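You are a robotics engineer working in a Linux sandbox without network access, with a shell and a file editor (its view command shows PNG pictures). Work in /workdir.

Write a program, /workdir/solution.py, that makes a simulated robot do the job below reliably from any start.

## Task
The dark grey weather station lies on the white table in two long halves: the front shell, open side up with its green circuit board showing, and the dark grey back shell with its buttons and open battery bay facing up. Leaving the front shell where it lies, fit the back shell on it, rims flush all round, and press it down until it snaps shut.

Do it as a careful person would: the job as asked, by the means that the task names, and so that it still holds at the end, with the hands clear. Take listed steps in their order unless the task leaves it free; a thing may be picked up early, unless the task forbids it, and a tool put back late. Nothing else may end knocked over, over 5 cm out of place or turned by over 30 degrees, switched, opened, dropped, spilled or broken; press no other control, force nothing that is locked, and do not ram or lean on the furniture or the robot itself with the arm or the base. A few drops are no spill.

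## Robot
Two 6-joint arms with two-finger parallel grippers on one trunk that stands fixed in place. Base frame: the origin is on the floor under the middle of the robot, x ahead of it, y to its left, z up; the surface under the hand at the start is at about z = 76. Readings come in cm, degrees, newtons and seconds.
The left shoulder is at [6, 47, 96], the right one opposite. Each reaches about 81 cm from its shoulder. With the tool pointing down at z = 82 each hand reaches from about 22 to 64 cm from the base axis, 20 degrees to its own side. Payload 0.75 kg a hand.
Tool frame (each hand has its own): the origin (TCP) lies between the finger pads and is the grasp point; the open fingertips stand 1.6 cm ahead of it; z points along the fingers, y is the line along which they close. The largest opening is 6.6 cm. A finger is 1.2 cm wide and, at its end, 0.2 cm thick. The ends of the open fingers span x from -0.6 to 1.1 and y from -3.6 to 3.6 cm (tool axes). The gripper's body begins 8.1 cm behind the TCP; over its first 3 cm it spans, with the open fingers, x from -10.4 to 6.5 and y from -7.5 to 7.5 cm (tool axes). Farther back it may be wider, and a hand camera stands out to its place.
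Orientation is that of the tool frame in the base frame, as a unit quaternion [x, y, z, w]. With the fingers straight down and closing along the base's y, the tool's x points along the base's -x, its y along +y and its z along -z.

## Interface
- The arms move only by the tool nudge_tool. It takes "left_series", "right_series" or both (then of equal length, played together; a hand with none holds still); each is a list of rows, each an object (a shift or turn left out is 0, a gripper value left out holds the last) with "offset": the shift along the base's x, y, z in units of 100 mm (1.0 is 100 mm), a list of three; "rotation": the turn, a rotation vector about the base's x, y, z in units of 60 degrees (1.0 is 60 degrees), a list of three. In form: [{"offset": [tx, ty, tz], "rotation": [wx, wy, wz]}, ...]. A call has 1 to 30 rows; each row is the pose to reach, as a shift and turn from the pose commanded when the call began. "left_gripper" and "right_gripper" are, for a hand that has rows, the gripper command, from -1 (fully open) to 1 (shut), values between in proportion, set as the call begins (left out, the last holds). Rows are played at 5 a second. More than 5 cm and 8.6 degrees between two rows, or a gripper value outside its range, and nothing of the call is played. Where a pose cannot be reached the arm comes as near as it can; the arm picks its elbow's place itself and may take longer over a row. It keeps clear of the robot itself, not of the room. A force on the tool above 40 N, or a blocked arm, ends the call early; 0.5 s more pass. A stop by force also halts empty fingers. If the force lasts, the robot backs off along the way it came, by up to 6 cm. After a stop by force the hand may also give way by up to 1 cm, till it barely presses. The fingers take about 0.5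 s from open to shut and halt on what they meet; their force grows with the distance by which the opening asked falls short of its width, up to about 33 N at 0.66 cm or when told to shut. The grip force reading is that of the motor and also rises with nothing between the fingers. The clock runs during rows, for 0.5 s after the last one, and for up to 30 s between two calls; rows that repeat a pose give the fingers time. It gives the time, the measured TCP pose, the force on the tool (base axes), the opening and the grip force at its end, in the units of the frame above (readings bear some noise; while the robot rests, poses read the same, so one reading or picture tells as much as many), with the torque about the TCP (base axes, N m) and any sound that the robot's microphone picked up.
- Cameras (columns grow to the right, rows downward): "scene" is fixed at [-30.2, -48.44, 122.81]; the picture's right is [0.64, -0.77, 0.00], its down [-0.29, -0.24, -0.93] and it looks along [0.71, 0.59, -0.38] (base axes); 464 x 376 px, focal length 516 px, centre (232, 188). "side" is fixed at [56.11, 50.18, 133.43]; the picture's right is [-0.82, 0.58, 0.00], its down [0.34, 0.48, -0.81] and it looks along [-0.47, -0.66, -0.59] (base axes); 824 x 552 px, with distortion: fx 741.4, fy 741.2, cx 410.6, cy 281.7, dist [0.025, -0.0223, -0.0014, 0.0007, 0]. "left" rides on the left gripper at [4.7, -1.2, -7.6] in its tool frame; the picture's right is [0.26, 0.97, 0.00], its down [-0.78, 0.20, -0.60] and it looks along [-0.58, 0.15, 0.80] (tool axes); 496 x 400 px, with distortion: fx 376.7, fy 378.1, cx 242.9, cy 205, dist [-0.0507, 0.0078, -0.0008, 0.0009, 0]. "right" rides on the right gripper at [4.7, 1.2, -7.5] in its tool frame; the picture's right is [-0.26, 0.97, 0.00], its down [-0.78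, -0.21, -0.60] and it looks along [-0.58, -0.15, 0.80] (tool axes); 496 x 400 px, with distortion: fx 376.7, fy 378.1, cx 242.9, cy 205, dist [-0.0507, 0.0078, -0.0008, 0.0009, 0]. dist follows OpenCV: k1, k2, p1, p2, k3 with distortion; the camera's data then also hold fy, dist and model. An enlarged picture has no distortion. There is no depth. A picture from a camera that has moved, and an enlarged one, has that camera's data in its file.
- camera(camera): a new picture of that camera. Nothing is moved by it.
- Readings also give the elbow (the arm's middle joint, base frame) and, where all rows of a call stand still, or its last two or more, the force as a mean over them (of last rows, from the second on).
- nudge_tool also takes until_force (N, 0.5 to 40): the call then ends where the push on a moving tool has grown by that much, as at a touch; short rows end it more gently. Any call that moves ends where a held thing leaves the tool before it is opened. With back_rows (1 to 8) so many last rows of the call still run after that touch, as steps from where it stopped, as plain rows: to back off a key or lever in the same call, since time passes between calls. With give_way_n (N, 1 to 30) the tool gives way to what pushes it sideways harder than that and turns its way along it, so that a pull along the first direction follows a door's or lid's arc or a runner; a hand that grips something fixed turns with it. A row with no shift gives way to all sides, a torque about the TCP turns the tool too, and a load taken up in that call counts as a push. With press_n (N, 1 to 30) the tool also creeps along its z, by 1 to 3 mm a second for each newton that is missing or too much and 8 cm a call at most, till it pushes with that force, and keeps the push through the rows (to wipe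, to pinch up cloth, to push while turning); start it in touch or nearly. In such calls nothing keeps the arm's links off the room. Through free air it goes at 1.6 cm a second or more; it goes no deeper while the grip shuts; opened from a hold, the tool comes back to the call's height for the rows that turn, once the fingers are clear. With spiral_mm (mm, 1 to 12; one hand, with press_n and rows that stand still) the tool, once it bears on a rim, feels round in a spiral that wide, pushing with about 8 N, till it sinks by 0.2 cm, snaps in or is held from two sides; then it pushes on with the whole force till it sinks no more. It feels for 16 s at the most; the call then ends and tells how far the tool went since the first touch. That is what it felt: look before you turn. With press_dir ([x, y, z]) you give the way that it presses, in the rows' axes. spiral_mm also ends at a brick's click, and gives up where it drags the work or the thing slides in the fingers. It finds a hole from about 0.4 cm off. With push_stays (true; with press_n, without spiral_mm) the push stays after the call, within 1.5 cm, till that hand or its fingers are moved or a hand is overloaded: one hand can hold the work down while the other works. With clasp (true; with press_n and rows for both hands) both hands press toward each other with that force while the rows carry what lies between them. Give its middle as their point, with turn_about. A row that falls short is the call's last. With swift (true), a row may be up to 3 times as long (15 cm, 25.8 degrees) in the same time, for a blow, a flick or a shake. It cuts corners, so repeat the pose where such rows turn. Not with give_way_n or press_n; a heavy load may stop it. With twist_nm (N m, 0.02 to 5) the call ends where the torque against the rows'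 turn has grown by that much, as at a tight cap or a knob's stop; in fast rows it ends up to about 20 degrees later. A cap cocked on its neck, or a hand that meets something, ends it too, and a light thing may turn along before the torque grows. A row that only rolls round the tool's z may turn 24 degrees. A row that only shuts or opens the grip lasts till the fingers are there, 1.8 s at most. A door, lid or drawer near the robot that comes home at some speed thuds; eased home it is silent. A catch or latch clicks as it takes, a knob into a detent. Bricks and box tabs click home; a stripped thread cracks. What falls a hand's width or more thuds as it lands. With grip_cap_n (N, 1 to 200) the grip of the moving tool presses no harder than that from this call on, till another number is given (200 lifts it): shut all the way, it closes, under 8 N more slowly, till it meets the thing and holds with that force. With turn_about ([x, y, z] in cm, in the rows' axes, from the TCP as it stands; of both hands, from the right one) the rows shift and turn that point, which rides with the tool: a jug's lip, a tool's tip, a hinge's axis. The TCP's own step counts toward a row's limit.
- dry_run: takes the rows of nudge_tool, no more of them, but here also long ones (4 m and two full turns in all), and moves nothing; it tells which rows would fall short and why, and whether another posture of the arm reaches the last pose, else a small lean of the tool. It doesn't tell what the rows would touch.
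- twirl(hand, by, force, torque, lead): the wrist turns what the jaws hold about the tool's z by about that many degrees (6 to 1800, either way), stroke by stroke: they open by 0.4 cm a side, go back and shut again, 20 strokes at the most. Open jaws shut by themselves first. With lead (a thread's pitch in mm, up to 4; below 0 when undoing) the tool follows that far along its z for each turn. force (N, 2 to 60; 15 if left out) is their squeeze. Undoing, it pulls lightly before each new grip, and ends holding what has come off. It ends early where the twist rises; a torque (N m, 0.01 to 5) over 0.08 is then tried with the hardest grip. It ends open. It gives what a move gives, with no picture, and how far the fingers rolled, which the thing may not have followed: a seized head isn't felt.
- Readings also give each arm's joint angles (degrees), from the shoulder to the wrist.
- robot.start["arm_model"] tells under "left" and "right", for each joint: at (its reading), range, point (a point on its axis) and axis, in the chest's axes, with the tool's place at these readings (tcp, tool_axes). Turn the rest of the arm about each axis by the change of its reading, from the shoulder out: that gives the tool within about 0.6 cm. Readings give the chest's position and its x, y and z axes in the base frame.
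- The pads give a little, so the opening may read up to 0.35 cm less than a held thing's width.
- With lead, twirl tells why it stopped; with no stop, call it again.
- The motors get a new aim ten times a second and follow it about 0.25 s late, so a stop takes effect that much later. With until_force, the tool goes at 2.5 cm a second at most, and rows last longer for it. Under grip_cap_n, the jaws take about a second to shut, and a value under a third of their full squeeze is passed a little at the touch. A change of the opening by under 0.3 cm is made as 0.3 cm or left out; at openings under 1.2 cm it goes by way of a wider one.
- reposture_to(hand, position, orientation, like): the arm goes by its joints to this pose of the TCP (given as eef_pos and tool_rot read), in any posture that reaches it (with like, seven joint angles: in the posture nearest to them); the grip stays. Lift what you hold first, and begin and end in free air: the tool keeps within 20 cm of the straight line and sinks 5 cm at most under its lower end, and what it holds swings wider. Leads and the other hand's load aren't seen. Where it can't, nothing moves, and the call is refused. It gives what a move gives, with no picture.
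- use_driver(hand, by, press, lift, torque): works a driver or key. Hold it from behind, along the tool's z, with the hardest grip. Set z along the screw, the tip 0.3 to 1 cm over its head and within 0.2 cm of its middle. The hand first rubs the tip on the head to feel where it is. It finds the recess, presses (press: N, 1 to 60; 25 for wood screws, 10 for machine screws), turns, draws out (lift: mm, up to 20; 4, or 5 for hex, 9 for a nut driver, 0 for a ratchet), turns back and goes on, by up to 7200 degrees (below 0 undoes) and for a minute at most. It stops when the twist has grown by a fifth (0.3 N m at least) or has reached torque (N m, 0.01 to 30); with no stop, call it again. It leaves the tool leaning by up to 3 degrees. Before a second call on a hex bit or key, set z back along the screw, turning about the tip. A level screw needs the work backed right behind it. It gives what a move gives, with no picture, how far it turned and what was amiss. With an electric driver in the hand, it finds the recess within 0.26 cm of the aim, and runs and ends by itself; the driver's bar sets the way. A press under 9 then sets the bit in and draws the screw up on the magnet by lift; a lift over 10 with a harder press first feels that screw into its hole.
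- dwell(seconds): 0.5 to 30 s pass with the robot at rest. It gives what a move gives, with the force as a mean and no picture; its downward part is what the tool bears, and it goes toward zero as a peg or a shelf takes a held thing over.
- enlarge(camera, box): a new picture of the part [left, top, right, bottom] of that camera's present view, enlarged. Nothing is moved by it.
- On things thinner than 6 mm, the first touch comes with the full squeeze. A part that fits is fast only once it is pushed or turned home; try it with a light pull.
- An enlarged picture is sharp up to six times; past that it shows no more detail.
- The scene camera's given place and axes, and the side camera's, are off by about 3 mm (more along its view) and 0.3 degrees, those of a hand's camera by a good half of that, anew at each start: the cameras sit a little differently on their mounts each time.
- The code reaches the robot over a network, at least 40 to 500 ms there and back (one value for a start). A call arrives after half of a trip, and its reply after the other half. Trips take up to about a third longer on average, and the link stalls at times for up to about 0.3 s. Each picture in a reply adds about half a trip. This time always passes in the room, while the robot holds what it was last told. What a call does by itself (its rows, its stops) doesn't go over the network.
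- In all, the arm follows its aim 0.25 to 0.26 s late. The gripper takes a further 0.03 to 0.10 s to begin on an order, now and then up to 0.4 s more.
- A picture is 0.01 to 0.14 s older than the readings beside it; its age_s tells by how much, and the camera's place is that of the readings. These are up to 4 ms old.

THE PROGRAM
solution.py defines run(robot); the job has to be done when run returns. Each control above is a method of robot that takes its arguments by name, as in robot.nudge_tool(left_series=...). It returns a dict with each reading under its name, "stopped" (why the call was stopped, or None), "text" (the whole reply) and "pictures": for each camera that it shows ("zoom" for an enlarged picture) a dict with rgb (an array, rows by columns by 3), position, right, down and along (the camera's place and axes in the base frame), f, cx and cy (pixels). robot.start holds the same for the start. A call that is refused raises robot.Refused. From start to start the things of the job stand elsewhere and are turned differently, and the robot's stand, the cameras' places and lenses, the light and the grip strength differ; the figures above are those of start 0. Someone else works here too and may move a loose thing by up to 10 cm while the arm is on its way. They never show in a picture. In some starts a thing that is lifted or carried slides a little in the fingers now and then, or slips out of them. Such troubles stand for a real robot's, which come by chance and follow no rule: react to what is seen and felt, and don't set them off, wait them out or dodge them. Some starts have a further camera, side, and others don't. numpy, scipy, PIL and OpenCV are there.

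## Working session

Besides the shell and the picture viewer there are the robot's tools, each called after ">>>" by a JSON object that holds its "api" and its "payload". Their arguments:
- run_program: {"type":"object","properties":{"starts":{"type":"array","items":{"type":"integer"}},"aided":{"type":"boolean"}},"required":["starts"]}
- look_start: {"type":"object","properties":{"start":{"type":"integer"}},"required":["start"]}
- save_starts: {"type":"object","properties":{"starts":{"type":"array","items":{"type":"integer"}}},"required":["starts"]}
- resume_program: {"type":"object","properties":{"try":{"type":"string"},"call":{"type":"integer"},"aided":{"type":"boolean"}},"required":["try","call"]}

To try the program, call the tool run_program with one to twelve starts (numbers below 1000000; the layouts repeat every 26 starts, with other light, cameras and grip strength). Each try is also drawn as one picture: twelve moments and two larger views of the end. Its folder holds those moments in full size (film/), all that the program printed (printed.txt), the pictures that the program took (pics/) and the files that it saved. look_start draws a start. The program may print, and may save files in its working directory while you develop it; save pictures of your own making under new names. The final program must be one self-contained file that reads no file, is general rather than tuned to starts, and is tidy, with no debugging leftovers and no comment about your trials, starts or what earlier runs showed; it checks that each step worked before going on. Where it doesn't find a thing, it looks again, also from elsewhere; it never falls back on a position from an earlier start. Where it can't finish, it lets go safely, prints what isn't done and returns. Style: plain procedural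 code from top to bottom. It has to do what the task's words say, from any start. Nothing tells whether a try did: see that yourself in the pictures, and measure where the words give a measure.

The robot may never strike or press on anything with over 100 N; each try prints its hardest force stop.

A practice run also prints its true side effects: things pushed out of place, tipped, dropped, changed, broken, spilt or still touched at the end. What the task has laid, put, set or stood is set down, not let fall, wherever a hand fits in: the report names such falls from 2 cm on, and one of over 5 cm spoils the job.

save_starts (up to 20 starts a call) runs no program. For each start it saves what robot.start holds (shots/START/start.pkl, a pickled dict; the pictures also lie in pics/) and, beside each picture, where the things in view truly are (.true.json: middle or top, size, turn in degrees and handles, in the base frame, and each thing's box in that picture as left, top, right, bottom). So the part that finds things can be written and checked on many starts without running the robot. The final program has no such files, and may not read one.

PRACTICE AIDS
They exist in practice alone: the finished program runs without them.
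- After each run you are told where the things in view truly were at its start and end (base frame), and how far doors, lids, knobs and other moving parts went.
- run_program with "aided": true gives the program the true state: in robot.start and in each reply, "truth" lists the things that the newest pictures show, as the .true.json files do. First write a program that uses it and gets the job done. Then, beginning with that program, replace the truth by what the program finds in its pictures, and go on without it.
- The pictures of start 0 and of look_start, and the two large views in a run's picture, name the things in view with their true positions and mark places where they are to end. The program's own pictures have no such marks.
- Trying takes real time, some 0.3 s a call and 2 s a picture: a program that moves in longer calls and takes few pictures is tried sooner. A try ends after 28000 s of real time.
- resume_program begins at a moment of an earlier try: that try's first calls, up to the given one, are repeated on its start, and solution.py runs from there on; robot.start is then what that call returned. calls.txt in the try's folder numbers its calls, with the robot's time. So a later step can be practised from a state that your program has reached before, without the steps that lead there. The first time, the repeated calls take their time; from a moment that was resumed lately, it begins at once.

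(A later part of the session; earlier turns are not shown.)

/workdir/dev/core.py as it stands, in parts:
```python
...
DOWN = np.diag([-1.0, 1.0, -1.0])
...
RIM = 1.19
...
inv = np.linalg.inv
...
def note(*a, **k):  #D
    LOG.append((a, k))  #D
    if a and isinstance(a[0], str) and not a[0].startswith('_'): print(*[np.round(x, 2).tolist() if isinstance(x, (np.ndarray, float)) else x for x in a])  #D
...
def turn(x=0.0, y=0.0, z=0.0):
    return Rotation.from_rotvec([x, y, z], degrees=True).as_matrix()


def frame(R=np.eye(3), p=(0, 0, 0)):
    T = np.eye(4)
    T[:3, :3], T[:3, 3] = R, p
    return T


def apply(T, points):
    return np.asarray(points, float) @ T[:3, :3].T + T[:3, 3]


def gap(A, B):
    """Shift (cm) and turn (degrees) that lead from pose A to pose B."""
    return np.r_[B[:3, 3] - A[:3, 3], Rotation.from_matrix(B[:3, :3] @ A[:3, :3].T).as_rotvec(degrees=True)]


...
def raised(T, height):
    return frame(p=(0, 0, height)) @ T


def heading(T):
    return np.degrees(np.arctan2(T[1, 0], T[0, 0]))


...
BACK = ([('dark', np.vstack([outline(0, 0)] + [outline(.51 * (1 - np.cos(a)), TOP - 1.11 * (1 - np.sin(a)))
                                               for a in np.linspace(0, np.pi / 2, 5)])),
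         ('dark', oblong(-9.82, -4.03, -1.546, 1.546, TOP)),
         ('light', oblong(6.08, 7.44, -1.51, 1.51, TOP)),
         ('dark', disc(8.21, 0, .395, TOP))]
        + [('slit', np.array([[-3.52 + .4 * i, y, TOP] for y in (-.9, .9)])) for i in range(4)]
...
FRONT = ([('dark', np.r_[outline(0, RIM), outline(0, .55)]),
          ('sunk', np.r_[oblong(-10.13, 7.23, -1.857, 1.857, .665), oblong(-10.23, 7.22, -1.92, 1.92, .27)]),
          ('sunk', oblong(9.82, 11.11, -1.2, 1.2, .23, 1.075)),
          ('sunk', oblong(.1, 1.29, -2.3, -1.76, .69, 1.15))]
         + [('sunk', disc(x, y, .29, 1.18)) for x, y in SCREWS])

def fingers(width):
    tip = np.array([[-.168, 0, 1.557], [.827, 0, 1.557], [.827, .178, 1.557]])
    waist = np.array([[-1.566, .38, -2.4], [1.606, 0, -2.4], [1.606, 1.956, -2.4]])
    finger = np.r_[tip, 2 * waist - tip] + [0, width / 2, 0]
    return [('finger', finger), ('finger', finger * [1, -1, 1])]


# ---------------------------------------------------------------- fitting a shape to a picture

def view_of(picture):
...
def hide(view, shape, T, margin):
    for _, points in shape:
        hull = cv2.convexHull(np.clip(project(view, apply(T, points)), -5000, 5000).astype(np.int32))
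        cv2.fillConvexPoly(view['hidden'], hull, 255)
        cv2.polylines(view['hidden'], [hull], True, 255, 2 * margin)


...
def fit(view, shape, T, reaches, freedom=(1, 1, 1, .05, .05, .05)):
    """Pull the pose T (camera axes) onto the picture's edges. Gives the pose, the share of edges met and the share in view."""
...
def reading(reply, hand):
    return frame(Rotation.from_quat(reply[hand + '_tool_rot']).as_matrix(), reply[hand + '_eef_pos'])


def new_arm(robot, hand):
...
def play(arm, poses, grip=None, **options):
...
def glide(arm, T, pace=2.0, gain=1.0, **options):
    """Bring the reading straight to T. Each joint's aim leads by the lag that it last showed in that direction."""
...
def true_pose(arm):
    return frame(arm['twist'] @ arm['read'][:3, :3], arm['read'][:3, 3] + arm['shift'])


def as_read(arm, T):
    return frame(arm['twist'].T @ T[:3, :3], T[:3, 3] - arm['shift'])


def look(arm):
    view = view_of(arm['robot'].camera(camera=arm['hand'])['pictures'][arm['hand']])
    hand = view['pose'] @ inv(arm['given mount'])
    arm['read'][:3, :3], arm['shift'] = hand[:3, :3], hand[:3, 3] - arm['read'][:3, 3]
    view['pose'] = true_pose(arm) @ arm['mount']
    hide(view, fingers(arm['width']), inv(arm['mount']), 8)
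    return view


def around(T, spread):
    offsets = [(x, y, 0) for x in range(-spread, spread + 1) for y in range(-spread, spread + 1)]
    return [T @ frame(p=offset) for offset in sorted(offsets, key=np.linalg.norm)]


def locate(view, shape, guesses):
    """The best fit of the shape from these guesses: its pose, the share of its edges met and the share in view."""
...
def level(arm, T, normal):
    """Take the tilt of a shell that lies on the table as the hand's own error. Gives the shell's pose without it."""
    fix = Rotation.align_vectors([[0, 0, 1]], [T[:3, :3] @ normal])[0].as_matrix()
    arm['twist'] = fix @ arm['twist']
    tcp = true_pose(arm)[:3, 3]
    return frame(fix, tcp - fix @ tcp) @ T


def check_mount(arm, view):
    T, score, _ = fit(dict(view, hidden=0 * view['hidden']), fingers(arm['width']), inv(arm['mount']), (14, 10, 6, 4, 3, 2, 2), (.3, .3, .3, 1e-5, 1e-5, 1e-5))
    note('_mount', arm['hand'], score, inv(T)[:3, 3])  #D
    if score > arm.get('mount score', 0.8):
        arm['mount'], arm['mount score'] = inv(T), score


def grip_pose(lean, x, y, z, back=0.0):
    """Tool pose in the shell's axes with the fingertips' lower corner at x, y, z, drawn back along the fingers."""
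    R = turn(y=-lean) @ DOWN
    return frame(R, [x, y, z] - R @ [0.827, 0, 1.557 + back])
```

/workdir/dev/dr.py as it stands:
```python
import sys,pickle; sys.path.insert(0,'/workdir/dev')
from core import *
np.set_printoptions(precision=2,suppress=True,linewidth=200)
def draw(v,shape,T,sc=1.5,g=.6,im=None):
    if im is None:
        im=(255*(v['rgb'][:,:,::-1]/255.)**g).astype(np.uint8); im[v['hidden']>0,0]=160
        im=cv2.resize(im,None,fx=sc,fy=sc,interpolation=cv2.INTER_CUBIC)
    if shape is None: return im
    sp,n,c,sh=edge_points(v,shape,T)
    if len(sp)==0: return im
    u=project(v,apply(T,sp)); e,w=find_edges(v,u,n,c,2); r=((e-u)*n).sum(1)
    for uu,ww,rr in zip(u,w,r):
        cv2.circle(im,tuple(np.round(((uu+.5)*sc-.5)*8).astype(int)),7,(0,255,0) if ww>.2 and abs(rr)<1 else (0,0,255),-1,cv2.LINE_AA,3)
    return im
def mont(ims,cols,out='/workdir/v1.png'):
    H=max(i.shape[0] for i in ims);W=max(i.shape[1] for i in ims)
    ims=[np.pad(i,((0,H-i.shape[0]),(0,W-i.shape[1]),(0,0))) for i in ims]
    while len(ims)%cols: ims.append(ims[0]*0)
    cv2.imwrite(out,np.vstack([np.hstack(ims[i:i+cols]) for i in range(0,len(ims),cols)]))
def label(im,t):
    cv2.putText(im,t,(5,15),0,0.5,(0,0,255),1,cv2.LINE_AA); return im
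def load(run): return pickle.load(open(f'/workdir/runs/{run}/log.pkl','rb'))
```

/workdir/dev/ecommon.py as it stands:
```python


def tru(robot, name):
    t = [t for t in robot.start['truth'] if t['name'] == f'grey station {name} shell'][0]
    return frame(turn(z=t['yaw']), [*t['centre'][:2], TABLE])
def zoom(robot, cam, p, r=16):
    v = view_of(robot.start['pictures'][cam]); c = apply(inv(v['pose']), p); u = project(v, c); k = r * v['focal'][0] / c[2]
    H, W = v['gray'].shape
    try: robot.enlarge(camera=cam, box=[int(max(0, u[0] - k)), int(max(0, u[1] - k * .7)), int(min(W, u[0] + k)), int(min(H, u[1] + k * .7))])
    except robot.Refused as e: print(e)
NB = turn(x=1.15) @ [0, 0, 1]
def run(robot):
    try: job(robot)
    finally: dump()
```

View /workdir/v1.png

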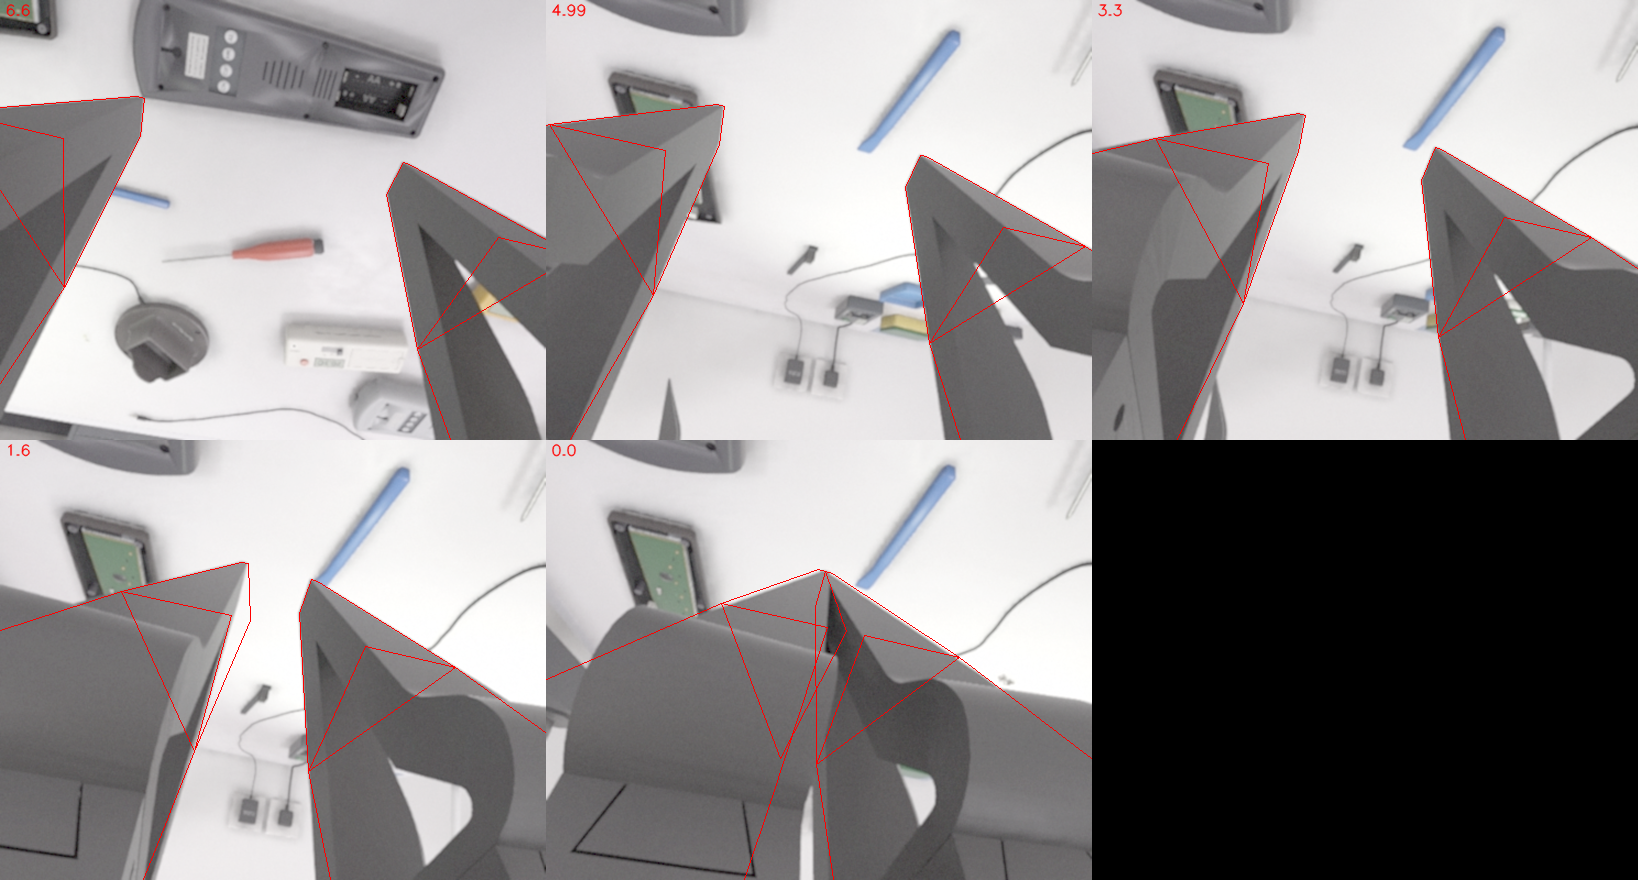

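```bash
cd /workdir/dev; python - <<'EOF'
s=open('core.py').read()
a=s.index('def fingers'); b=s.index('# ---------------------------------------------------------------- fitting')
s=s[:a]+'''WAIST = [[-1.566, .38, -2.4], [1.606, 1.956, -2.4], [1.606, 0, -2.4]]
FINGERTIP = np.array(WAIST + [[-.168, 0, 1.557], [.827, 0, 1.557], [.827, .178, 1.557]])
KNUCKLE = np.array(WAIST + [[2.1, 1.5, -3.4], [2.1, 5, -3.4], [-2.2, 1, -6], [2.1, 1, -6], [2.1, 5, -6], [-2.2, 5, -6]])


def fingers(width, parts=(FINGERTIP, KNUCKLE)):
    return [('finger', (part + [0, width / 2, 0]) * [1, side, 1]) for part in parts for side in (1, -1)]


'''+s[b:]
s=s.replace("fingers(arm['width']), inv(arm['mount']), (14","fingers(arm['width'], [FINGERTIP]), inv(arm['mount']), (14")
s=s.replace("inv(arm['mount']), 8)","inv(arm['mount']), 5)")
open('core.py','w').write(s)
EOF
cat > t12.py <<'EOF'
from dr import *
st=pickle.load(open('/workdir/shots/4/start.pkl','rb')); M=inv(reading(st,'left'))@view_of(st['pictures']['left'])['pose']; M[:3,3]=[4.81,-1.39,-7.93]
ims=[]
for run,idx,lean in (('012_start4',(4,5,6),25),('011_start4',(9,10,12),30),('011_start4',(24,25,27),10),('011_start4',(39,40,42),45)):
    log=load(run); F=[]
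    for a,k in log:
        if a[0]=='_play': w=a[4]['left_grip_width']
        if a[0]=='_fit': F.append((a,w))
    for i in idx:
        a,w=F[i]; v=a[1]; v['hidden'][:]=0; hide(v,fingers(w),inv(M),5)
        H=v['pose']@inv(M); hold=inv(H)@v['pose']@a[3]
        res=[]
        for p in (0,-1,1,-2,2,-3,3,-4,4,-6,6):
            c=np.array([.3,0,1.3]); R=turn(y=p)
            T,sc,sh=fit(v,BACK,inv(M)@frame(R,c-R@c)@hold,(12,8,5,3,2,2)); res.append((sc,p,T))
        sc,p,T=max(res,key=lambda r:r[0]); Hs=inv(T)@inv(M)
        print(run,i,f'{sc:.2f}',p,apply(Hs,[.827,0,1.557]),gap(frame(turn(y=-lean)@DOWN),Hs)[3:],np.round(sorted([r[0] for r in res])[::-1][:6],2))
        ims.append(label(draw(v,BACK,T,.8),f'{run} {i}'))
mont(ims,4)
EOF
python t12.py
```

```text
012_start4 4 0.67 -1 [-6.98 -2.34  0.36] [-0.7   0.81  0.93] [0.67 0.66 0.66 0.66 0.63 0.56]
012_start4 5 0.72 -1 [-7.08 -2.42  0.36] [-0.69  0.43 -0.5 ] [0.72 0.72 0.72 0.71 0.71 0.46]
012_start4 6 0.80 4 [-7.14 -2.42  0.37] [-1.11 -4.13 -1.61] [0.8  0.79 0.79 0.47 0.46 0.45]
011_start4 9 0.98 3 [-6.41  2.4   0.28] [-0.55  0.07 -0.47] [0.98 0.98 0.98 0.98 0.98 0.98]
011_start4 10 0.99 0 [-6.42  2.4   0.27] [-0.16 -0.04  0.74] [0.99 0.99 0.99 0.99 0.99 0.99]
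011_start4 12 0.95 -2 [-6.41  2.39  0.27] [-0.12 -0.11  0.93] [0.95 0.95 0.95 0.95 0.95 0.95]
011_start4 24 0.98 3 [-6.03  2.44  0.32] [0.98 0.4  0.07] [0.98 0.98 0.98 0.97 0.97 0.97]
011_start4 25 0.96 0 [-6.01  2.43  0.31] [0.86 0.33 0.08] [0.96 0.96 0.96 0.96 0.96 0.95]
011_start4 27 0.96 0 [-5.99  2.42  0.3 ] [0.76 0.24 0.29] [0.96 0.96 0.96 0.96 0.96 0.96]
011_start4 39 0.67 0 [-6.73 -2.3   0.48] [-0.15  0.07 -2.67] [0.67 0.66 0.66 0.52 0.52 0.49]
011_start4 40 0.78 3 [-6.82 -2.34  0.53] [-0.51  0.07 -2.69] [0.78 0.77 0.77 0.76 0.76 0.75]
011_start4 42 0.85 -1 [-6.83 -2.35  0.53] [-0.66 -0.05 -2.62] [0.85 0.85 0.85 0.85 0.84 0.84]
```

View /workdir/v1.png

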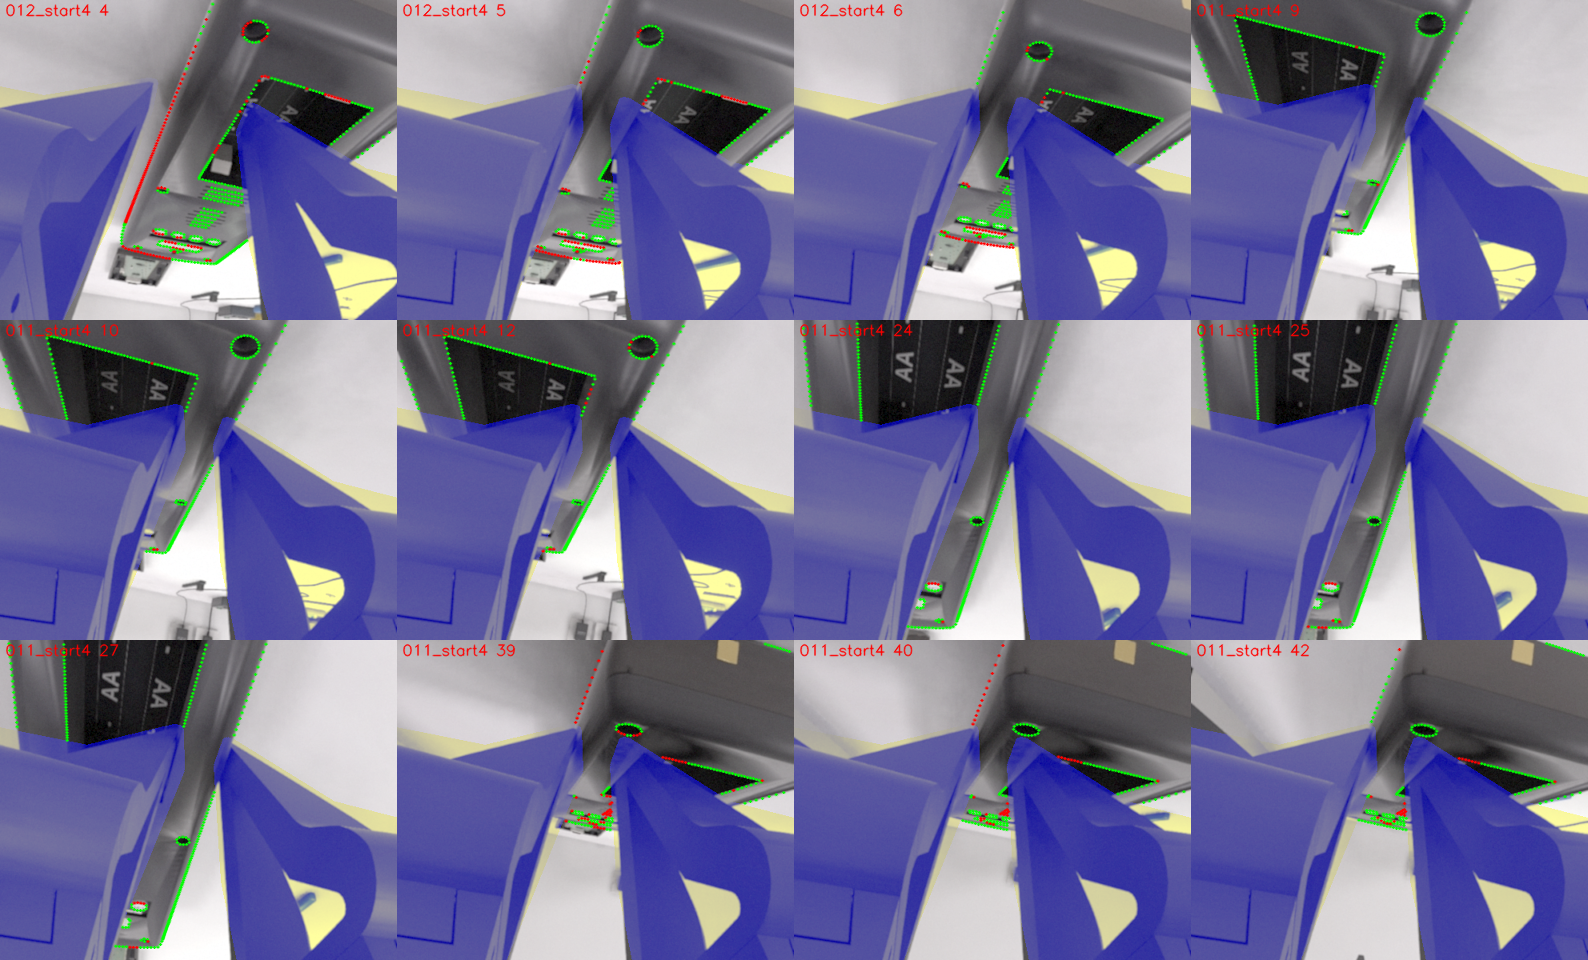

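```bash
cd /workdir/dev; cat >> ecommon.py <<'EOF'
def swung(T, pivot, angles):
    return [T @ frame(turn(y=a), pivot - turn(y=a) @ pivot) for a in angles]
EOF
cat > e9.py <<'EOF'
def job(robot):
    L = new_arm(robot, 'left')
    check_mount(L, view_of(robot.start['pictures']['left']))
    back = tru(robot, 'back'); home = back.copy()
    def goto(G, spread, tol=None, pace=1, **kw):
        nonlocal back
        for i in range(4):
            glide(L, as_read(L, back @ G), pace=pace, **kw)
            v = look(L)
            if L['width'] > 6.4: check_mount(L, v)
            back, sc, sh = locate(v, BACK, around(back, spread)); back = level(L, back, NB)
            e = gap(G, inv(back) @ true_pose(L))
            if tol is None or (np.abs(e[:3]) < tol).all(): break
        return i, sc
    goto(grip_pose(10, -14, 0, 0, 11), 3, pace=2.5); goto(raised(grip_pose(10, -9, 0, 0), 7), 1)
    for side, lean, z in [(s, l, .35) for s in (1, -1) for l in (10, 20, 30, 40)] + [(1, 20, .7), (1, 20, 1.0)][:2]:
        G = grip_pose(lean, -7, 2.36 * side, z); w = 3.4
        goto(raised(G, 3.5), 1, grip=1 - w / 3.3); goto(raised(G, 2.0), 1, [.3, .3, .4]); i, s0 = goto(G, 1, [.3, .4, .08])
        play(L, [L['aim']] * 5, grip=1); w0 = L['width']
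        hold = inv(true_pose(L)) @ back; H = L['read']; e0 = gap(G, inv(hold))
        glide(L, raised(L['read'], 3), pace=.7); robot.dwell(seconds=5)
        T, sc, sh = locate(look(L), BACK, swung(true_pose(L) @ hold @ frame(p=(0, e0[1], 0)), np.array([-6.5, 0, .6]), (0, 2, 4, 6, 8, 10)))
        Hs = inv(T) @ true_pose(L)
        note('grip', side, lean, i, s0, sc, 'w', w0, L['width'], 'tip', apply(Hs, [.827, 0, 1.557]), 'rot', gap(G, Hs)[3:] - [0, e0[4], 0])
        glide(L, H, pace=.7); play(L, [L['aim']] * 5, grip=1 - w / 3.3)
        glide(L, raised(L['read'], 4), pace=1)
        back, sc, sh = locate(look(L), BACK, around(back, 1)); back = level(L, back, NB)
EOF
cat core.py ecommon.py e9.py > ../solution.py
```

```text
(no output)
```

>>> {"api": "run_program", "payload": {"starts": [4,9,0], "aided": true}}

```text
start 4: the program ran to its end; ended at 256 s after 154 calls; force stops 0; side effects: none; picture: runs/013_start4/film.png
truly, at the start (base frame, cm): grey station front shell middle [33.5, -14.3, 76.7], turned -89.0 degrees; grey station alarm button middle [33.2, 10.5, 77.8], slid to -0.0 (shut 0.0, open 0.1); grey station hour button middle [34.4, 10.5, 77.8], slid to -0.0 (shut 0.0, open 0.1); grey station unit button middle [35.6, 10.5, 77.8], slid to -0.0 (shut 0.0, open 0.1); grey station back shell middle [35.0, 15.0, 77.0], turned -90.0 degrees; grey station channel button middle [36.8, 10.5, 77.7], slid to -0.0 (shut 0.0, open 0.1); grey station second battery slot spring middle [34.3, 19.4, 77.0], slid to -0.0 (shut 0.0, open 0.2); grey station first battery slot spring middle [35.8, 24.3, 77.0], slid to -0.0 (shut 0.0, open 0.2); grey station talk button middle [33.6, -26.2, 76.8], slid to -0.0 (shut 0.0, open 0.1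); cross-head screwdriver middle [53.0, 14.5, 76.9], turned -70.0 degrees; plastic pry tool middle [48.8, 0.9, 76.3], turned -94.0 degrees; circuit brush middle [48.8, -35.3, 76.9], turned 86.0 degrees; stand cord middle [56.6, -40.8, 76.5]; sensor channel switch middle [62.4, 27.4, 78.9], slid to 0.0 (shut 0.0, open 1.6); sensor send button middle [65.2, 24.1, 78.7], slid to -0.0 (shut 0.0, open 0.1); tester button middle [50.4, 43.4, 78.4], slid to -0.0 (shut 0.0, open 0.1)
truly, at the end (base frame, cm): grey station front shell middle [33.5, -14.3, 76.7], turned -89.0 degrees; grey station first battery slot spring middle [39.4, 22.4, 77.0], slid to -0.0 (shut 0.0, open 0.2); grey station second battery slot spring middle [36.5, 18.2, 77.0], slid to -0.0 (shut 0.0, open 0.2); grey station back shell middle [35.8, 13.7, 77.0], turned -108.0 degrees; grey station channel button middle [36.2, 8.9, 77.7], slid to -0.0 (shut 0.0, open 0.1); grey station unit button middle [35.1, 9.2, 77.8], slid to -0.0 (shut 0.0, open 0.1); grey station hour button middle [33.9, 9.6, 77.8], slid to -0.0 (shut 0.0, open 0.1); cross-head screwdriver middle [53.0, 14.5, 76.9], turned -70.0 degrees; grey station alarm button middle [32.8, 10.0, 77.8], slid to -0.0 (shut 0.0, open 0.1); plastic pry tool middle [48.8, 0.9, 76.3], turned -94.0 degrees; outdoor sensor middle [63.5, 28.5, 77.3], turned -82.0 degrees; sensor send button middle [65.2, 24.1, 78.7], slid to -0.0 (shut 0.0, open 0.1); sensor cover middle [63.0, 32.1, 78.6], turned -82.0 degrees; tester button middle [50.4, 43.4, 78.4], slid to -0.0 (shut 0.0, open 0.1); grey station talk button middle [33.6, -26.2, 76.8], slid to -0.0 (shut 0.0, open 0.1); battery tester middle [52.0, 46.5, 77.1], turned -96.0 degrees
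truly, parts that move: grey station alarm button slides from 0 (shut) to 1 (open) mm: -0 at the start, -0 to -0 on the way, -0 at the end; grey station hour button slides from 0 (shut) to 1 (open) mm: -0 at the start, -0 to -0 on the way, -0 at the end; grey station unit button slides from 0 (shut) to 1 (open) mm: -0 at the start, -0 to -0 on the way, -0 at the end; grey station channel button slides from 0 (shut) to 1 (open) mm: -0 at the start, -0 to -0 on the way, -0 at the end; grey station second battery slot spring slides from 0 (shut) to 2 (open) mm: -0 at the start, -0 to -0 on the way, -0 at the end; grey station first battery slot spring slides from 0 (shut) to 2 (open) mm: -0 at the start, -0 to -0 on the way, -0 at the end; grey station talk button slides from 0 (shut) to 1 (open) mm: -0 at the start, -0 to -0 on the way, -0 at the end; sensor channel switch slides from 0 (shut) to 16 (open) mm: 0 at the start, 0 to 0 on the way, 0 at the end
grip 1 10 0 0.9 0.94 w 1.6 1.59 tip [-7.16, 2.37, 0.27] rot [0.5, -3.27, 1.01]
grip 1 20 0 0.87 0.95 w 1.6 1.6 tip [-7.02, 2.38, 0.4] rot [0.4, 0.08, 0.75]
grip 1 30 0 0.89 0.94 w 1.6 1.6 tip [-7.02, 2.38, 0.43] rot [0.47, -0.06, 0.75]
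grip 1 40 0 0.83 0.94 w 1.56 1.56 tip [-7.35, 2.34, 0.28] rot [-0.8, -0.12, 1.53]
grip -1 10 0 0.73 0.77 w 1.62 1.62 tip [-6.94, -2.4, 0.29] rot [-0.33, -0.13, -0.35]
grip -1 20 0 0.68 0.76 w 1.6 1.59 tip [-7.2, -2.37, 0.29] rot [-0.1, -0.52, -0.73]
grip -1 30 0 0.7 0.77 w 1.6 1.6 tip [-7.1, -2.43, 0.38] rot [-0.92, 0.3, -0.94]
grip -1 40 0 0.64 0.78 w 1.57 1.57 tip [-7.11, -2.36, 0.3] rot [-0.44, -0.1, -1.46]
grip 1 20 2 0.86 0.83 w 1.62 1.62 tip [-6.84, 2.38, 0.72] rot [-0.15, -0.07, 0.68]
grip 1 20 3 0.88 0.79 w 1.6 1.59 tip [-7.09, 2.37, 0.93] rot [-0.03, -0.03, 0.34]

start 9: the program ran to its end; ended at 222 s after 156 calls; force stops 0; side effects: none; picture: runs/013_start9/film.png
truly, at the start (base frame, cm): grey station front shell middle [35.6, -12.8, 76.7], turned -90.0 degrees; grey station first battery slot spring middle [35.8, 29.3, 77.0], slid to -0.0 (shut 0.0, open 0.2); cross-head screwdriver middle [53.0, 19.5, 76.9], turned -70.0 degrees; grey station second battery slot spring middle [34.3, 24.4, 77.0], slid to -0.0 (shut 0.0, open 0.2); grey station back shell middle [35.0, 20.0, 77.0], turned -90.0 degrees; grey station channel button middle [36.8, 15.5, 77.7], slid to -0.0 (shut 0.0, open 0.1); grey station unit button middle [35.6, 15.5, 77.8], slid to -0.0 (shut 0.0, open 0.1); grey station hour button middle [34.4, 15.5, 77.8], slid to -0.0 (shut 0.0, open 0.1); grey station alarm button middle [33.2, 15.5, 77.8], slid to -0.0 (shut 0.0, open 0.1); sensor channel switch middle [62.4, 32.4, 78.9], slid to 0.0 (shut 0.0, open 1.6); circuit brush middle [48.8, -30.3, 76.9], turned 86.0 degrees; plastic pry tool middle [48.8, 5.9, 76.3], turned -94.0 degrees; sensor send button middle [65.2, 29.1, 78.7], slid to -0.0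 (shut 0.0, open 0.1); outdoor sensor middle [63.5, 33.5, 77.3], turned -82.0 degrees; sensor cover middle [63.0, 37.1, 78.6], turned -82.0 degrees; tester button middle [50.4, 48.4, 78.4], slid to -0.0 (shut 0.0, open 0.1)
truly, at the end (base frame, cm): grey station front shell middle [35.6, -12.8, 76.7], turned -90.0 degrees; grey station first battery slot spring middle [36.4, 28.5, 77.0], slid to -0.0 (shut 0.0, open 0.2); grey station second battery slot spring middle [34.8, 23.6, 77.0], slid to -0.0 (shut 0.0, open 0.2); grey station back shell middle [35.5, 19.2, 77.0], turned -91.0 degrees; grey station channel button middle [37.2, 14.6, 77.7], slid to -0.0 (shut 0.0, open 0.1); grey station unit button middle [36.0, 14.6, 77.8], slid to -0.0 (shut 0.0, open 0.1); grey station hour button middle [34.8, 14.7, 77.8], slid to -0.0 (shut 0.0, open 0.1); grey station alarm button middle [33.6, 14.7, 77.8], slid to -0.0 (shut 0.0, open 0.1); cross-head screwdriver middle [53.0, 19.5, 76.9], turned -70.0 degrees; plastic pry tool middle [48.8, 5.9, 76.3], turned -94.0 degrees; circuit brush middle [48.8, -30.3, 76.9], turned 86.0 degrees; outdoor sensor middle [63.5, 33.5, 77.3], turned -82.0 degrees; sensor cover middle [63.0, 37.1, 78.6], turned -82.0 degrees; battery tester middle [52.0, 51.5, 77.1], turned -96.0 degrees; weather station stand middle [67.8, 12.4, 78.9], turned -134.0 degrees; stand cord middle [56.6, -35.8, 76.5]
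truly, parts that move: grey station first battery slot spring slides from 0 (shut) to 2 (open) mm: -0 at the start, -0 to -0 on the way, -0 at the end; grey station second battery slot spring slides from 0 (shut) to 2 (open) mm: -0 at the start, -0 to -0 on the way, -0 at the end; grey station channel button slides from 0 (shut) to 1 (open) mm: -0 at the start, -0 to -0 on the way, -0 at the end; grey station unit button slides from 0 (shut) to 1 (open) mm: -0 at the start, -0 to -0 on the way, -0 at the end; grey station hour button slides from 0 (shut) to 1 (open) mm: -0 at the start, -0 to -0 on the way, -0 at the end; grey station alarm button slides from 0 (shut) to 1 (open) mm: -0 at the start, -0 to -0 on the way, -0 at the end; sensor channel switch slides from 0 (shut) to 16 (open) mm: 0 at the start, 0 to 0 on the way, 0 at the end; sensor send button slides from 0 (shut) to 1 (open) mm: -0 at the start, -0 to -0 on the way, -0 at the end
grip 1 10 0 0.93 0.91 w 1.59 1.59 tip [-7.09, 2.37, 0.25] rot [0.24, 0.07, 0.74]
grip 1 20 0 0.92 0.94 w 1.59 1.59 tip [-7.1, 2.37, 0.28] rot [0.23, -0.17, 0.54]
grip 1 30 1 0.91 0.96 w 1.59 1.59 tip [-7.04, 2.37, 0.38] rot [0.06, -0.05, 0.66]
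grip 1 40 0 0.85 0.81 w 1.58 1.58 tip [-7.08, 2.37, 0.26] rot [-0.06, -0.23, 0.82]
grip -1 10 1 0.83 0.89 w 1.61 1.61 tip [-6.98, -2.41, 0.29] rot [-0.79, -0.08, -0.94]
grip -1 20 2 0.72 0.78 w 1.59 1.59 tip [-7.04, -2.38, 0.3] rot [0.1, 0.02, -0.72]
grip -1 30 1 0.73 0.81 w 1.58 1.58 tip [-7.18, -2.37, 0.26] rot [-0.47, -0.25, -1.09]
grip -1 40 0 0.71 0.87 w 1.57 1.57 tip [-7.07, -2.37, 0.26] rot [-0.67, 0.05, -1.68]
grip 1 20 1 0.92 0.93 w 1.61 1.59 tip [-7.05, 2.37, 0.61] rot [0.01, -0.09, 0.71]
grip 1 20 0 0.93 0.93 w 1.59 1.59 tip [-6.91, 2.37, 0.94] rot [0.27, 0.02, -0.02]

start 0: the program ran to its end; ended at 267 s after 160 calls; force stops 0; side effects: none; picture: runs/013_start0/film.png
truly, at the start (base frame, cm): grey station front shell middle [33.2, -14.9, 76.7], turned -92.0 degrees; grey station alarm button middle [33.2, 10.5, 77.8], slid to -0.0 (shut 0.0, open 0.1); grey station hour button middle [34.4, 10.5, 77.8], slid to -0.0 (shut 0.0, open 0.1); grey station unit button middle [35.6, 10.5, 77.8], slid to -0.0 (shut 0.0, open 0.1); grey station channel button middle [36.8, 10.5, 77.7], slid to -0.0 (shut 0.0, open 0.1); grey station talk button middle [32.8, -26.7, 76.8], slid to -0.0 (shut 0.0, open 0.1); grey station back shell middle [35.0, 15.0, 77.0], turned -90.0 degrees; grey station second battery slot spring middle [34.3, 19.4, 77.0], slid to -0.0 (shut 0.0, open 0.2); grey station first battery slot spring middle [35.8, 24.3, 77.0], slid to -0.0 (shut 0.0, open 0.2); circuit brush middle [48.8, -35.3, 76.9], turned 86.0 degrees; plastic pry tool middle [48.8, 0.9, 76.3], turned -94.0 degrees; cross-head screwdriver middle [53.0, 14.5, 76.9], turned -70.0 degrees; stand cord middle [56.6, -40.8, 76.5]; sensor channel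 switch middle [62.4, 27.4, 78.9], slid to 0.0 (shut 0.0, open 1.6); sensor send button middle [65.2, 24.1, 78.7], slid to -0.0 (shut 0.0, open 0.1); weather station stand middle [67.8, 7.4, 78.9], turned -134.0 degrees
truly, at the end (base frame, cm): grey station front shell middle [33.2, -14.9, 76.7], turned -92.0 degrees; grey station second battery slot spring middle [35.3, 18.6, 77.0], slid to -0.0 (shut 0.0, open 0.2); grey station back shell middle [35.2, 14.1, 77.0], turned -100.0 degrees; grey station channel button middle [36.3, 9.4, 77.7], slid to -0.0 (shut 0.0, open 0.1); grey station unit button middle [35.1, 9.6, 77.8], slid to -0.0 (shut 0.0, open 0.1); grey station hour button middle [33.9, 9.8, 77.8], slid to -0.0 (shut 0.0, open 0.1); grey station alarm button middle [32.7, 10.0, 77.8], slid to -0.0 (shut 0.0, open 0.1); cross-head screwdriver middle [53.0, 14.5, 76.9], turned -70.0 degrees; plastic pry tool middle [48.8, 0.9, 76.3], turned -94.0 degrees; grey station talk button middle [32.8, -26.7, 76.8], slid to -0.0 (shut 0.0, open 0.1); outdoor sensor middle [63.5, 28.5, 77.3], turned -82.0 degrees; sensor cover middle [63.0, 32.1, 78.6], turned -82.0 degrees; battery tester middle [52.0, 46.5, 77.1], turned -96.0 degrees; circuit brush middle [48.8, -35.3, 76.9], turned 86.0 degrees; weather station stand middle [67.8, 7.4, 78.9], turned -134.0 degrees; stand cord middle [56.6, -40.8, 76.5]
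truly, parts that move: grey station alarm button slides from 0 (shut) to 1 (open) mm: -0 at the start, -0 to -0 on the way, -0 at the end; grey station hour button slides from 0 (shut) to 1 (open) mm: -0 at the start, -0 to -0 on the way, -0 at the end; grey station unit button slides from 0 (shut) to 1 (open) mm: -0 at the start, -0 to -0 on the way, -0 at the end; grey station channel button slides from 0 (shut) to 1 (open) mm: -0 at the start, -0 to -0 on the way, -0 at the end; grey station talk button slides from 0 (shut) to 1 (open) mm: -0 at the start, -0 to -0 on the way, -0 at the end; grey station second battery slot spring slides from 0 (shut) to 2 (open) mm: -0 at the start, -0 to -0 on the way, -0 at the end; grey station first battery slot spring slides from 0 (shut) to 2 (open) mm: -0 at the start, -0 to -0 on the way, -0 at the end; sensor channel switch slides from 0 (shut) to 16 (open) mm: 0 at the start, 0 to 0 on the way, 0 at the end
grip 1 10 0 0.95 0.96 w 1.61 1.61 tip [-7.13, 2.37, 0.29] rot [0.39, 0.65, 0.49]
grip 1 20 0 0.9 0.94 w 1.61 1.61 tip [-7.03, 2.37, 0.27] rot [0.03, -0.07, 0.4]
grip 1 30 2 0.93 0.98 w 1.61 1.59 tip [-7.02, 2.37, 0.28] rot [0.1, 0.35, 0.48]
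grip 1 40 3 0.9 0.94 w 1.59 1.56 tip [-6.98, 2.37, 0.36] rot [0.39, -3.62, 1.39]
grip -1 10 0 0.72 0.82 w 1.61 1.61 tip [-6.81, -2.4, 0.25] rot [-0.25, -0.2, -1.07]
grip -1 20 0 0.7 0.82 w 1.61 1.61 tip [-7.09, -2.38, 0.31] rot [-0.08, -0.03, -0.83]
grip -1 30 0 0.72 0.82 w 1.59 1.59 tip [-7.26, -2.4, 0.3] rot [-1.6, -0.11, -1.07]
grip -1 40 0 0.82 0.88 w 1.59 1.59 tip [-7.16, -2.38, 0.28] rot [-0.7, -0.08, -1.13]
grip 1 20 3 0.89 0.95 w 1.61 1.61 tip [-7.12, 2.37, 0.69] rot [0.03, -0.2, 0.68]
grip 1 20 0 0.9 0.94 w 1.59 1.59 tip [-6.99, 2.37, 0.98] rot [0.19, -0.05, -0.22]
```

```bash
cd /workdir/dev; cat > e10.py <<'EOF'
def job(robot):
    L = new_arm(robot, 'left'); Rr = new_arm(robot, 'right')
    check_mount(L, view_of(robot.start['pictures']['left']))
    back, front = tru(robot, 'back'), tru(robot, 'front'); lean = 25
    glide(Rr, front @ frame(turn(z=180) @ DOWN, [15.7, 0, 20]), pace=3)
    front, sc, sh = locate(look(Rr), FRONT, around(front, 3)); front = level(Rr, front, [0, 0, 1]); note('front', sc, sh, front[:3, 3], heading(front))
    def goto(G, spread, tol=None, pace=1, **kw):
        nonlocal back
        for i in range(5):
            glide(L, as_read(L, back @ G), pace=pace, **kw)
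            v = look(L)
            if L['width'] > 6.4: check_mount(L, v)
            back, sc, sh = locate(v, BACK, around(back, spread)); back = level(L, back, NB)
            e = gap(G, inv(back) @ true_pose(L))
            if tol is None or (np.abs(e[:3]) < tol).all(): break
    goto(grip_pose(10, -14, 0, 0, 11), 3, pace=2.5)
    G = grip_pose(lean, -6.3, 2.38, .55); w = 3.4
    goto(raised(G, 4.5), 1); goto(raised(G, 2.0), 1, [.3, .3, .4], grip=1 - w / 3.3); goto(G, 1, [.3, .4, .15])
    play(L, [L['aim']] * 5, grip=1)
    hold = inv(true_pose(L)) @ back
    glide(L, raised(L['read'], 3.8), pace=.7)
    T, sc, sh = locate(look(L), BACK, swung(true_pose(L) @ hold, np.array([-6, 0, .8]), (0, 2, 4, 6, 8))); note('held', L['width'], sc, gap(G, inv(T) @ true_pose(L)))
    hold = inv(true_pose(L)) @ T
    goal = front.copy(); goal[2, 3] = back[2, 3]
    rel = frame(turn(y=-2), (-15, 0, 4.2))
    glide(L, as_read(L, goal @ rel @ inv(hold)), pace=1.5)
    def see(spread=0, tag=None):
        nonlocal rel
        v = look(Rr)
        T, sc, sh = locate(v, BACK, around(front @ rel, spread)); rel = inv(front) @ T
        note(tag or '_seen', sc, gap(frame(p=(0, 0, RIM)), rel))
        return v, T
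    def step(goal, pace=1, tag=None):
        nonlocal rel
        glide(L, as_read(L, true_pose(L) @ hold @ inv(rel) @ goal @ inv(hold)), pace=pace); rel = goal
        return see(1, tag)
    v, T = see(3, 'arrive')
    for dx, dy, da in ((0, 0, 0), (0, .12, 0), (0, -.22, 0), (.15, 0, 0), (-.3, 0, 0), (0, 0, .8), (0, .35, 0), (0, 0, 0)):
        hide(v, BACK[:1], inv(v['pose']) @ T, 6); old = front
        front, sc, sh = locate(v, FRONT, around(front, 1)); note('front', sc, sh, gap(np.eye(4), inv(old) @ front)); rel = inv(front) @ T
        step(frame(p=(0, 0, RIM + 2))); aim = frame(turn(z=da), (dx, dy, RIM + .6))
        for i in range(14):
            step(aim); c = apply(rel, [[-11.7, 0, 0], [11.7, 0, 0]]) - apply(aim, [[-11.7, 0, 0], [11.7, 0, 0]])
            if np.abs(c[:, :2]).max() < .07 and np.abs(c[:, 2]).max() < .2: break
        note('TRY', dx, dy, da, i, gap(frame(p=(0, 0, RIM)), rel))
        step(raised(aim, -.75), pace=.15, tag=' down')
        step(raised(frame(turn(z=heading(rel)), [*rel[:2, 3], RIM]), -.3), pace=.15, tag=' more')
        play(L, [L['aim']] * 4, grip=1 - 2.3 / 3.3); see(0, ' open')
        zoom(robot, 'side', front[:3, 3], 14)
        play(L, [L['aim']] * 4, grip=1)
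        hold = inv(true_pose(L)) @ locate(look(L), BACK, [true_pose(L) @ hold])[0]
        step(raised(rel, 2.2), pace=.5); v, T = step(frame(p=(-15, 0, 3.6)), pace=1.5)
EOF
cat core.py ecommon.py e10.py > ../solution.py
```

```text
(no output)
```

>>> {"api": "run_program", "payload": {"starts": [9], "aided": true}}

```text
start 9: the program crashed; ended at 287 s after 290 calls; force stops 0; side effects: station back is still touched; picture: runs/014_start9/film.png
truly, at the start (base frame, cm): grey station front shell middle [35.6, -12.8, 76.7], turned -90.0 degrees; grey station first battery slot spring middle [35.8, 29.3, 77.0], slid to -0.0 (shut 0.0, open 0.2); cross-head screwdriver middle [53.0, 19.5, 76.9], turned -70.0 degrees; grey station second battery slot spring middle [34.3, 24.4, 77.0], slid to -0.0 (shut 0.0, open 0.2); grey station back shell middle [35.0, 20.0, 77.0], turned -90.0 degrees; grey station channel button middle [36.8, 15.5, 77.7], slid to -0.0 (shut 0.0, open 0.1); grey station unit button middle [35.6, 15.5, 77.8], slid to -0.0 (shut 0.0, open 0.1); grey station hour button middle [34.4, 15.5, 77.8], slid to -0.0 (shut 0.0, open 0.1); grey station alarm button middle [33.2, 15.5, 77.8], slid to -0.0 (shut 0.0, open 0.1); sensor channel switch middle [62.4, 32.4, 78.9], slid to 0.0 (shut 0.0, open 1.6); circuit brush middle [48.8, -30.3, 76.9], turned 86.0 degrees; plastic pry tool middle [48.8, 5.9, 76.3], turned -94.0 degrees; sensor send button middle [65.2, 29.1, 78.7], slid to -0.0 (shut 0.0, open 0.1); outdoor sensor middle [63.5, 33.5, 77.3], turned -82.0 degrees; sensor cover middle [63.0, 37.1, 78.6], turned -82.0 degrees; tester button middle [50.4, 48.4, 78.4], slid to -0.0 (shut 0.0, open 0.1)
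truly, at the end (base frame, cm): grey station front shell middle [36.3, -14.1, 76.7], turned -83.0 degrees; grey station second battery slot spring middle [35.3, -8.9, 78.4], slid to -0.0 (shut 0.0, open 0.2); grey station first battery slot spring middle [36.2, -3.8, 78.5], slid to -0.0 (shut 0.0, open 0.2); grey station back shell middle [36.7, -13.2, 78.5], turned -82.0 degrees; grey station channel button middle [38.9, -17.4, 79.5], slid to -0.0 (shut 0.0, open 0.1); grey station unit button middle [37.8, -17.6, 79.4], slid to -0.0 (shut 0.0, open 0.1); grey station hour button middle [36.6, -17.8, 79.2], slid to -0.0 (shut 0.0, open 0.1); grey station alarm button middle [35.4, -17.9, 79.1], slid to -0.0 (shut 0.0, open 0.1); plastic pry tool middle [48.8, 5.9, 76.3], turned -94.0 degrees; grey station talk button middle [37.7, -25.9, 76.8], slid to -0.0 (shut 0.0, open 0.1); circuit brush middle [48.8, -30.3, 76.9], turned 86.0 degrees; stand cord middle [56.6, -35.8, 76.5]; cross-head screwdriver middle [53.0, 19.5, 76.9], turned -70.0 degrees; weather station stand middle [67.8, 12.4, 78.9], turned -134.0 degrees; screw tray middle [67.0, -33.5, 76.8], turned -95.0 degrees; grey station battery cover middle [72.6, -20.9, 76.2], turned -154.0 degrees
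truly, parts that move: grey station first battery slot spring slides from 0 (shut) to 2 (open) mm: -0 at the start, -0 to -0 on the way, -0 at the end; grey station second battery slot spring slides from 0 (shut) to 2 (open) mm: -0 at the start, -0 to -0 on the way, -0 at the end; grey station channel button slides from 0 (shut) to 1 (open) mm: -0 at the start, -0 to -0 on the way, -0 at the end; grey station unit button slides from 0 (shut) to 1 (open) mm: -0 at the start, -0 to -0 on the way, -0 at the end; grey station hour button slides from 0 (shut) to 1 (open) mm: -0 at the start, -0 to -0 on the way, -0 at the end; grey station alarm button slides from 0 (shut) to 1 (open) mm: -0 at the start, -0 to -0 on the way, -0 at the end; sensor channel switch slides from 0 (shut) to 16 (open) mm: 0 at the start, 0 to 0 on the way, 0 at the end; sensor send button slides from 0 (shut) to 1 (open) mm: -0 at the start, -0 to -0 on the way, -0 at the end
, -0.02, -0.16, -0.14, -0.03]
TRY 0 0.12 0 1 [0.04, 0.1, 0.66, -0.4, -0.48, -0.09]
 down 0.77 [0.11, 0.28, 0.58, 0.61, -0.81, -0.18]
 more 0.78 [0.27, 0.34, 0.58, 0.53, -0.79, -0.17]
 open 0.77 [0.28, 0.37, 0.57, 0.77, -0.86, -0.28]
front 0.84 0.8 [0.51, 0.74, 0.03, -0.12, 0.07, 0.15]
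TRY 0 -0.22 0 13 [0.15, -0.13, 0.78, -0.12, -0.2, -0.07]
 down 0.86 [0.12, 0.02, 0.16, -0.29, -0.19, 0.34]
 more 0.84 [0.13, 0.02, 0.17, -0.49, -0.22, 0.33]
 open 0.85 [0.11, -0.03, 0.17, 0.31, -1.01, 1.23]
front 0.83 0.79 [1.15, -0.03, -0.01, 0.12, -0.05, 0.09]
TRY 0.15 0 0 0 [0.11, -0.01, 0.68, -0.25, 0.1, 0.08]
 down 0.83 [0.19, 0.01, 0.06, 0.19, 0.03, 0.29]
 more 0.83 [0.28, 0.07, 0.05, 0.01, 0.09, 0.34]
 open 0.83 [0.32, -0.05, 0.03, 0.05, 0.18, 1.03]
front 0.82 0.76 [0.27, 0.21, 0.0, -0.55, -0.09, 0.52]
TRY -0.3 0 0 13 [-0.31, -0.12, 0.49, -0.21, -0.01, 0.06]
 down 0.85 [-0.18, -0.06, 0.16, -0.19, -0.1, -0.05]
 more 0.81 [0.2, 0.22, 0.23, 0.56, -0.86, -0.05]
 open 0.85 [0.21, 0.27, 0.05, 0.7, 0.3, 0.3]
front 0.83 0.76 [0.04, 0.09, 0.01, 0.22, -0.02, 0.15]
TRY 0 0 0.8 13 [-0.21, 0.04, 0.17, -0.42, 0.4, 0.96]
 down 0.79 [0.0, 0.1, 0.13, -0.18, 0.1, 0.75]
 more 0.78 [0.15, 0.16, 0.09, -0.15, 0.15, 0.83]
 open 0.79 [0.29, -0.02, 0.12, -0.25, 0.06, 1.93]
front 0.81 0.74 [0.15, -0.1, 0.02, -0.09, 0.02, 4.17]
TRY 0 0.35 0 12 [-0.04, 0.36, 0.53, -0.14, 0.24, -0.02]
 down 0.87 [-0.04, 0.22, 0.13, -0.42, 0.16, -0.06]
 more 0.78 [0.09, 0.35, 0.07, 0.24, 0.02, -0.22]
 open 0.85 [0.07, 0.31, -0.02, 0.35, 0.43, 0.55]
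front 0.82 0.74 [0.1, 0.33, -0.0, 0.18, 0.03, 1.6]
Traceback (most recent call last):
  File "solution.py", line 366, in run
    try: job(robot)
         ~~~^^^^^^^
  File "solution.py", line 412, in job
    step(aim); c = apply(rel, [[-11.7, 0, 0], [11.7, 0, 0]]) - apply(aim, [[-11.7, 0, 0], [11.7, 0, 0]])
    ~~~~^^^^^
  File "solution.py", line 404, in step
    glide(L, as_read(L, true_pose(L) @ hold @ inv(rel) @ goal @ inv(hold)), pace=pace); rel = goal
    ~~~~~^^^^^^^^^^^^^^^^^^^^^^^^^^^^^^^^^^^^^^^^^^^^^^^^^^^^^^^^^^^^^^^^^^^^^^^^^^^^^
  File "solution.py", line 282, in glide
    way = np.sign(after - before) * (np.abs(after - before) > 0.06 / count)
                  ~~~~~~^~~~~~~~
TypeError: unsupported operand type(s) for -: 'NoneType' and 'float'
```

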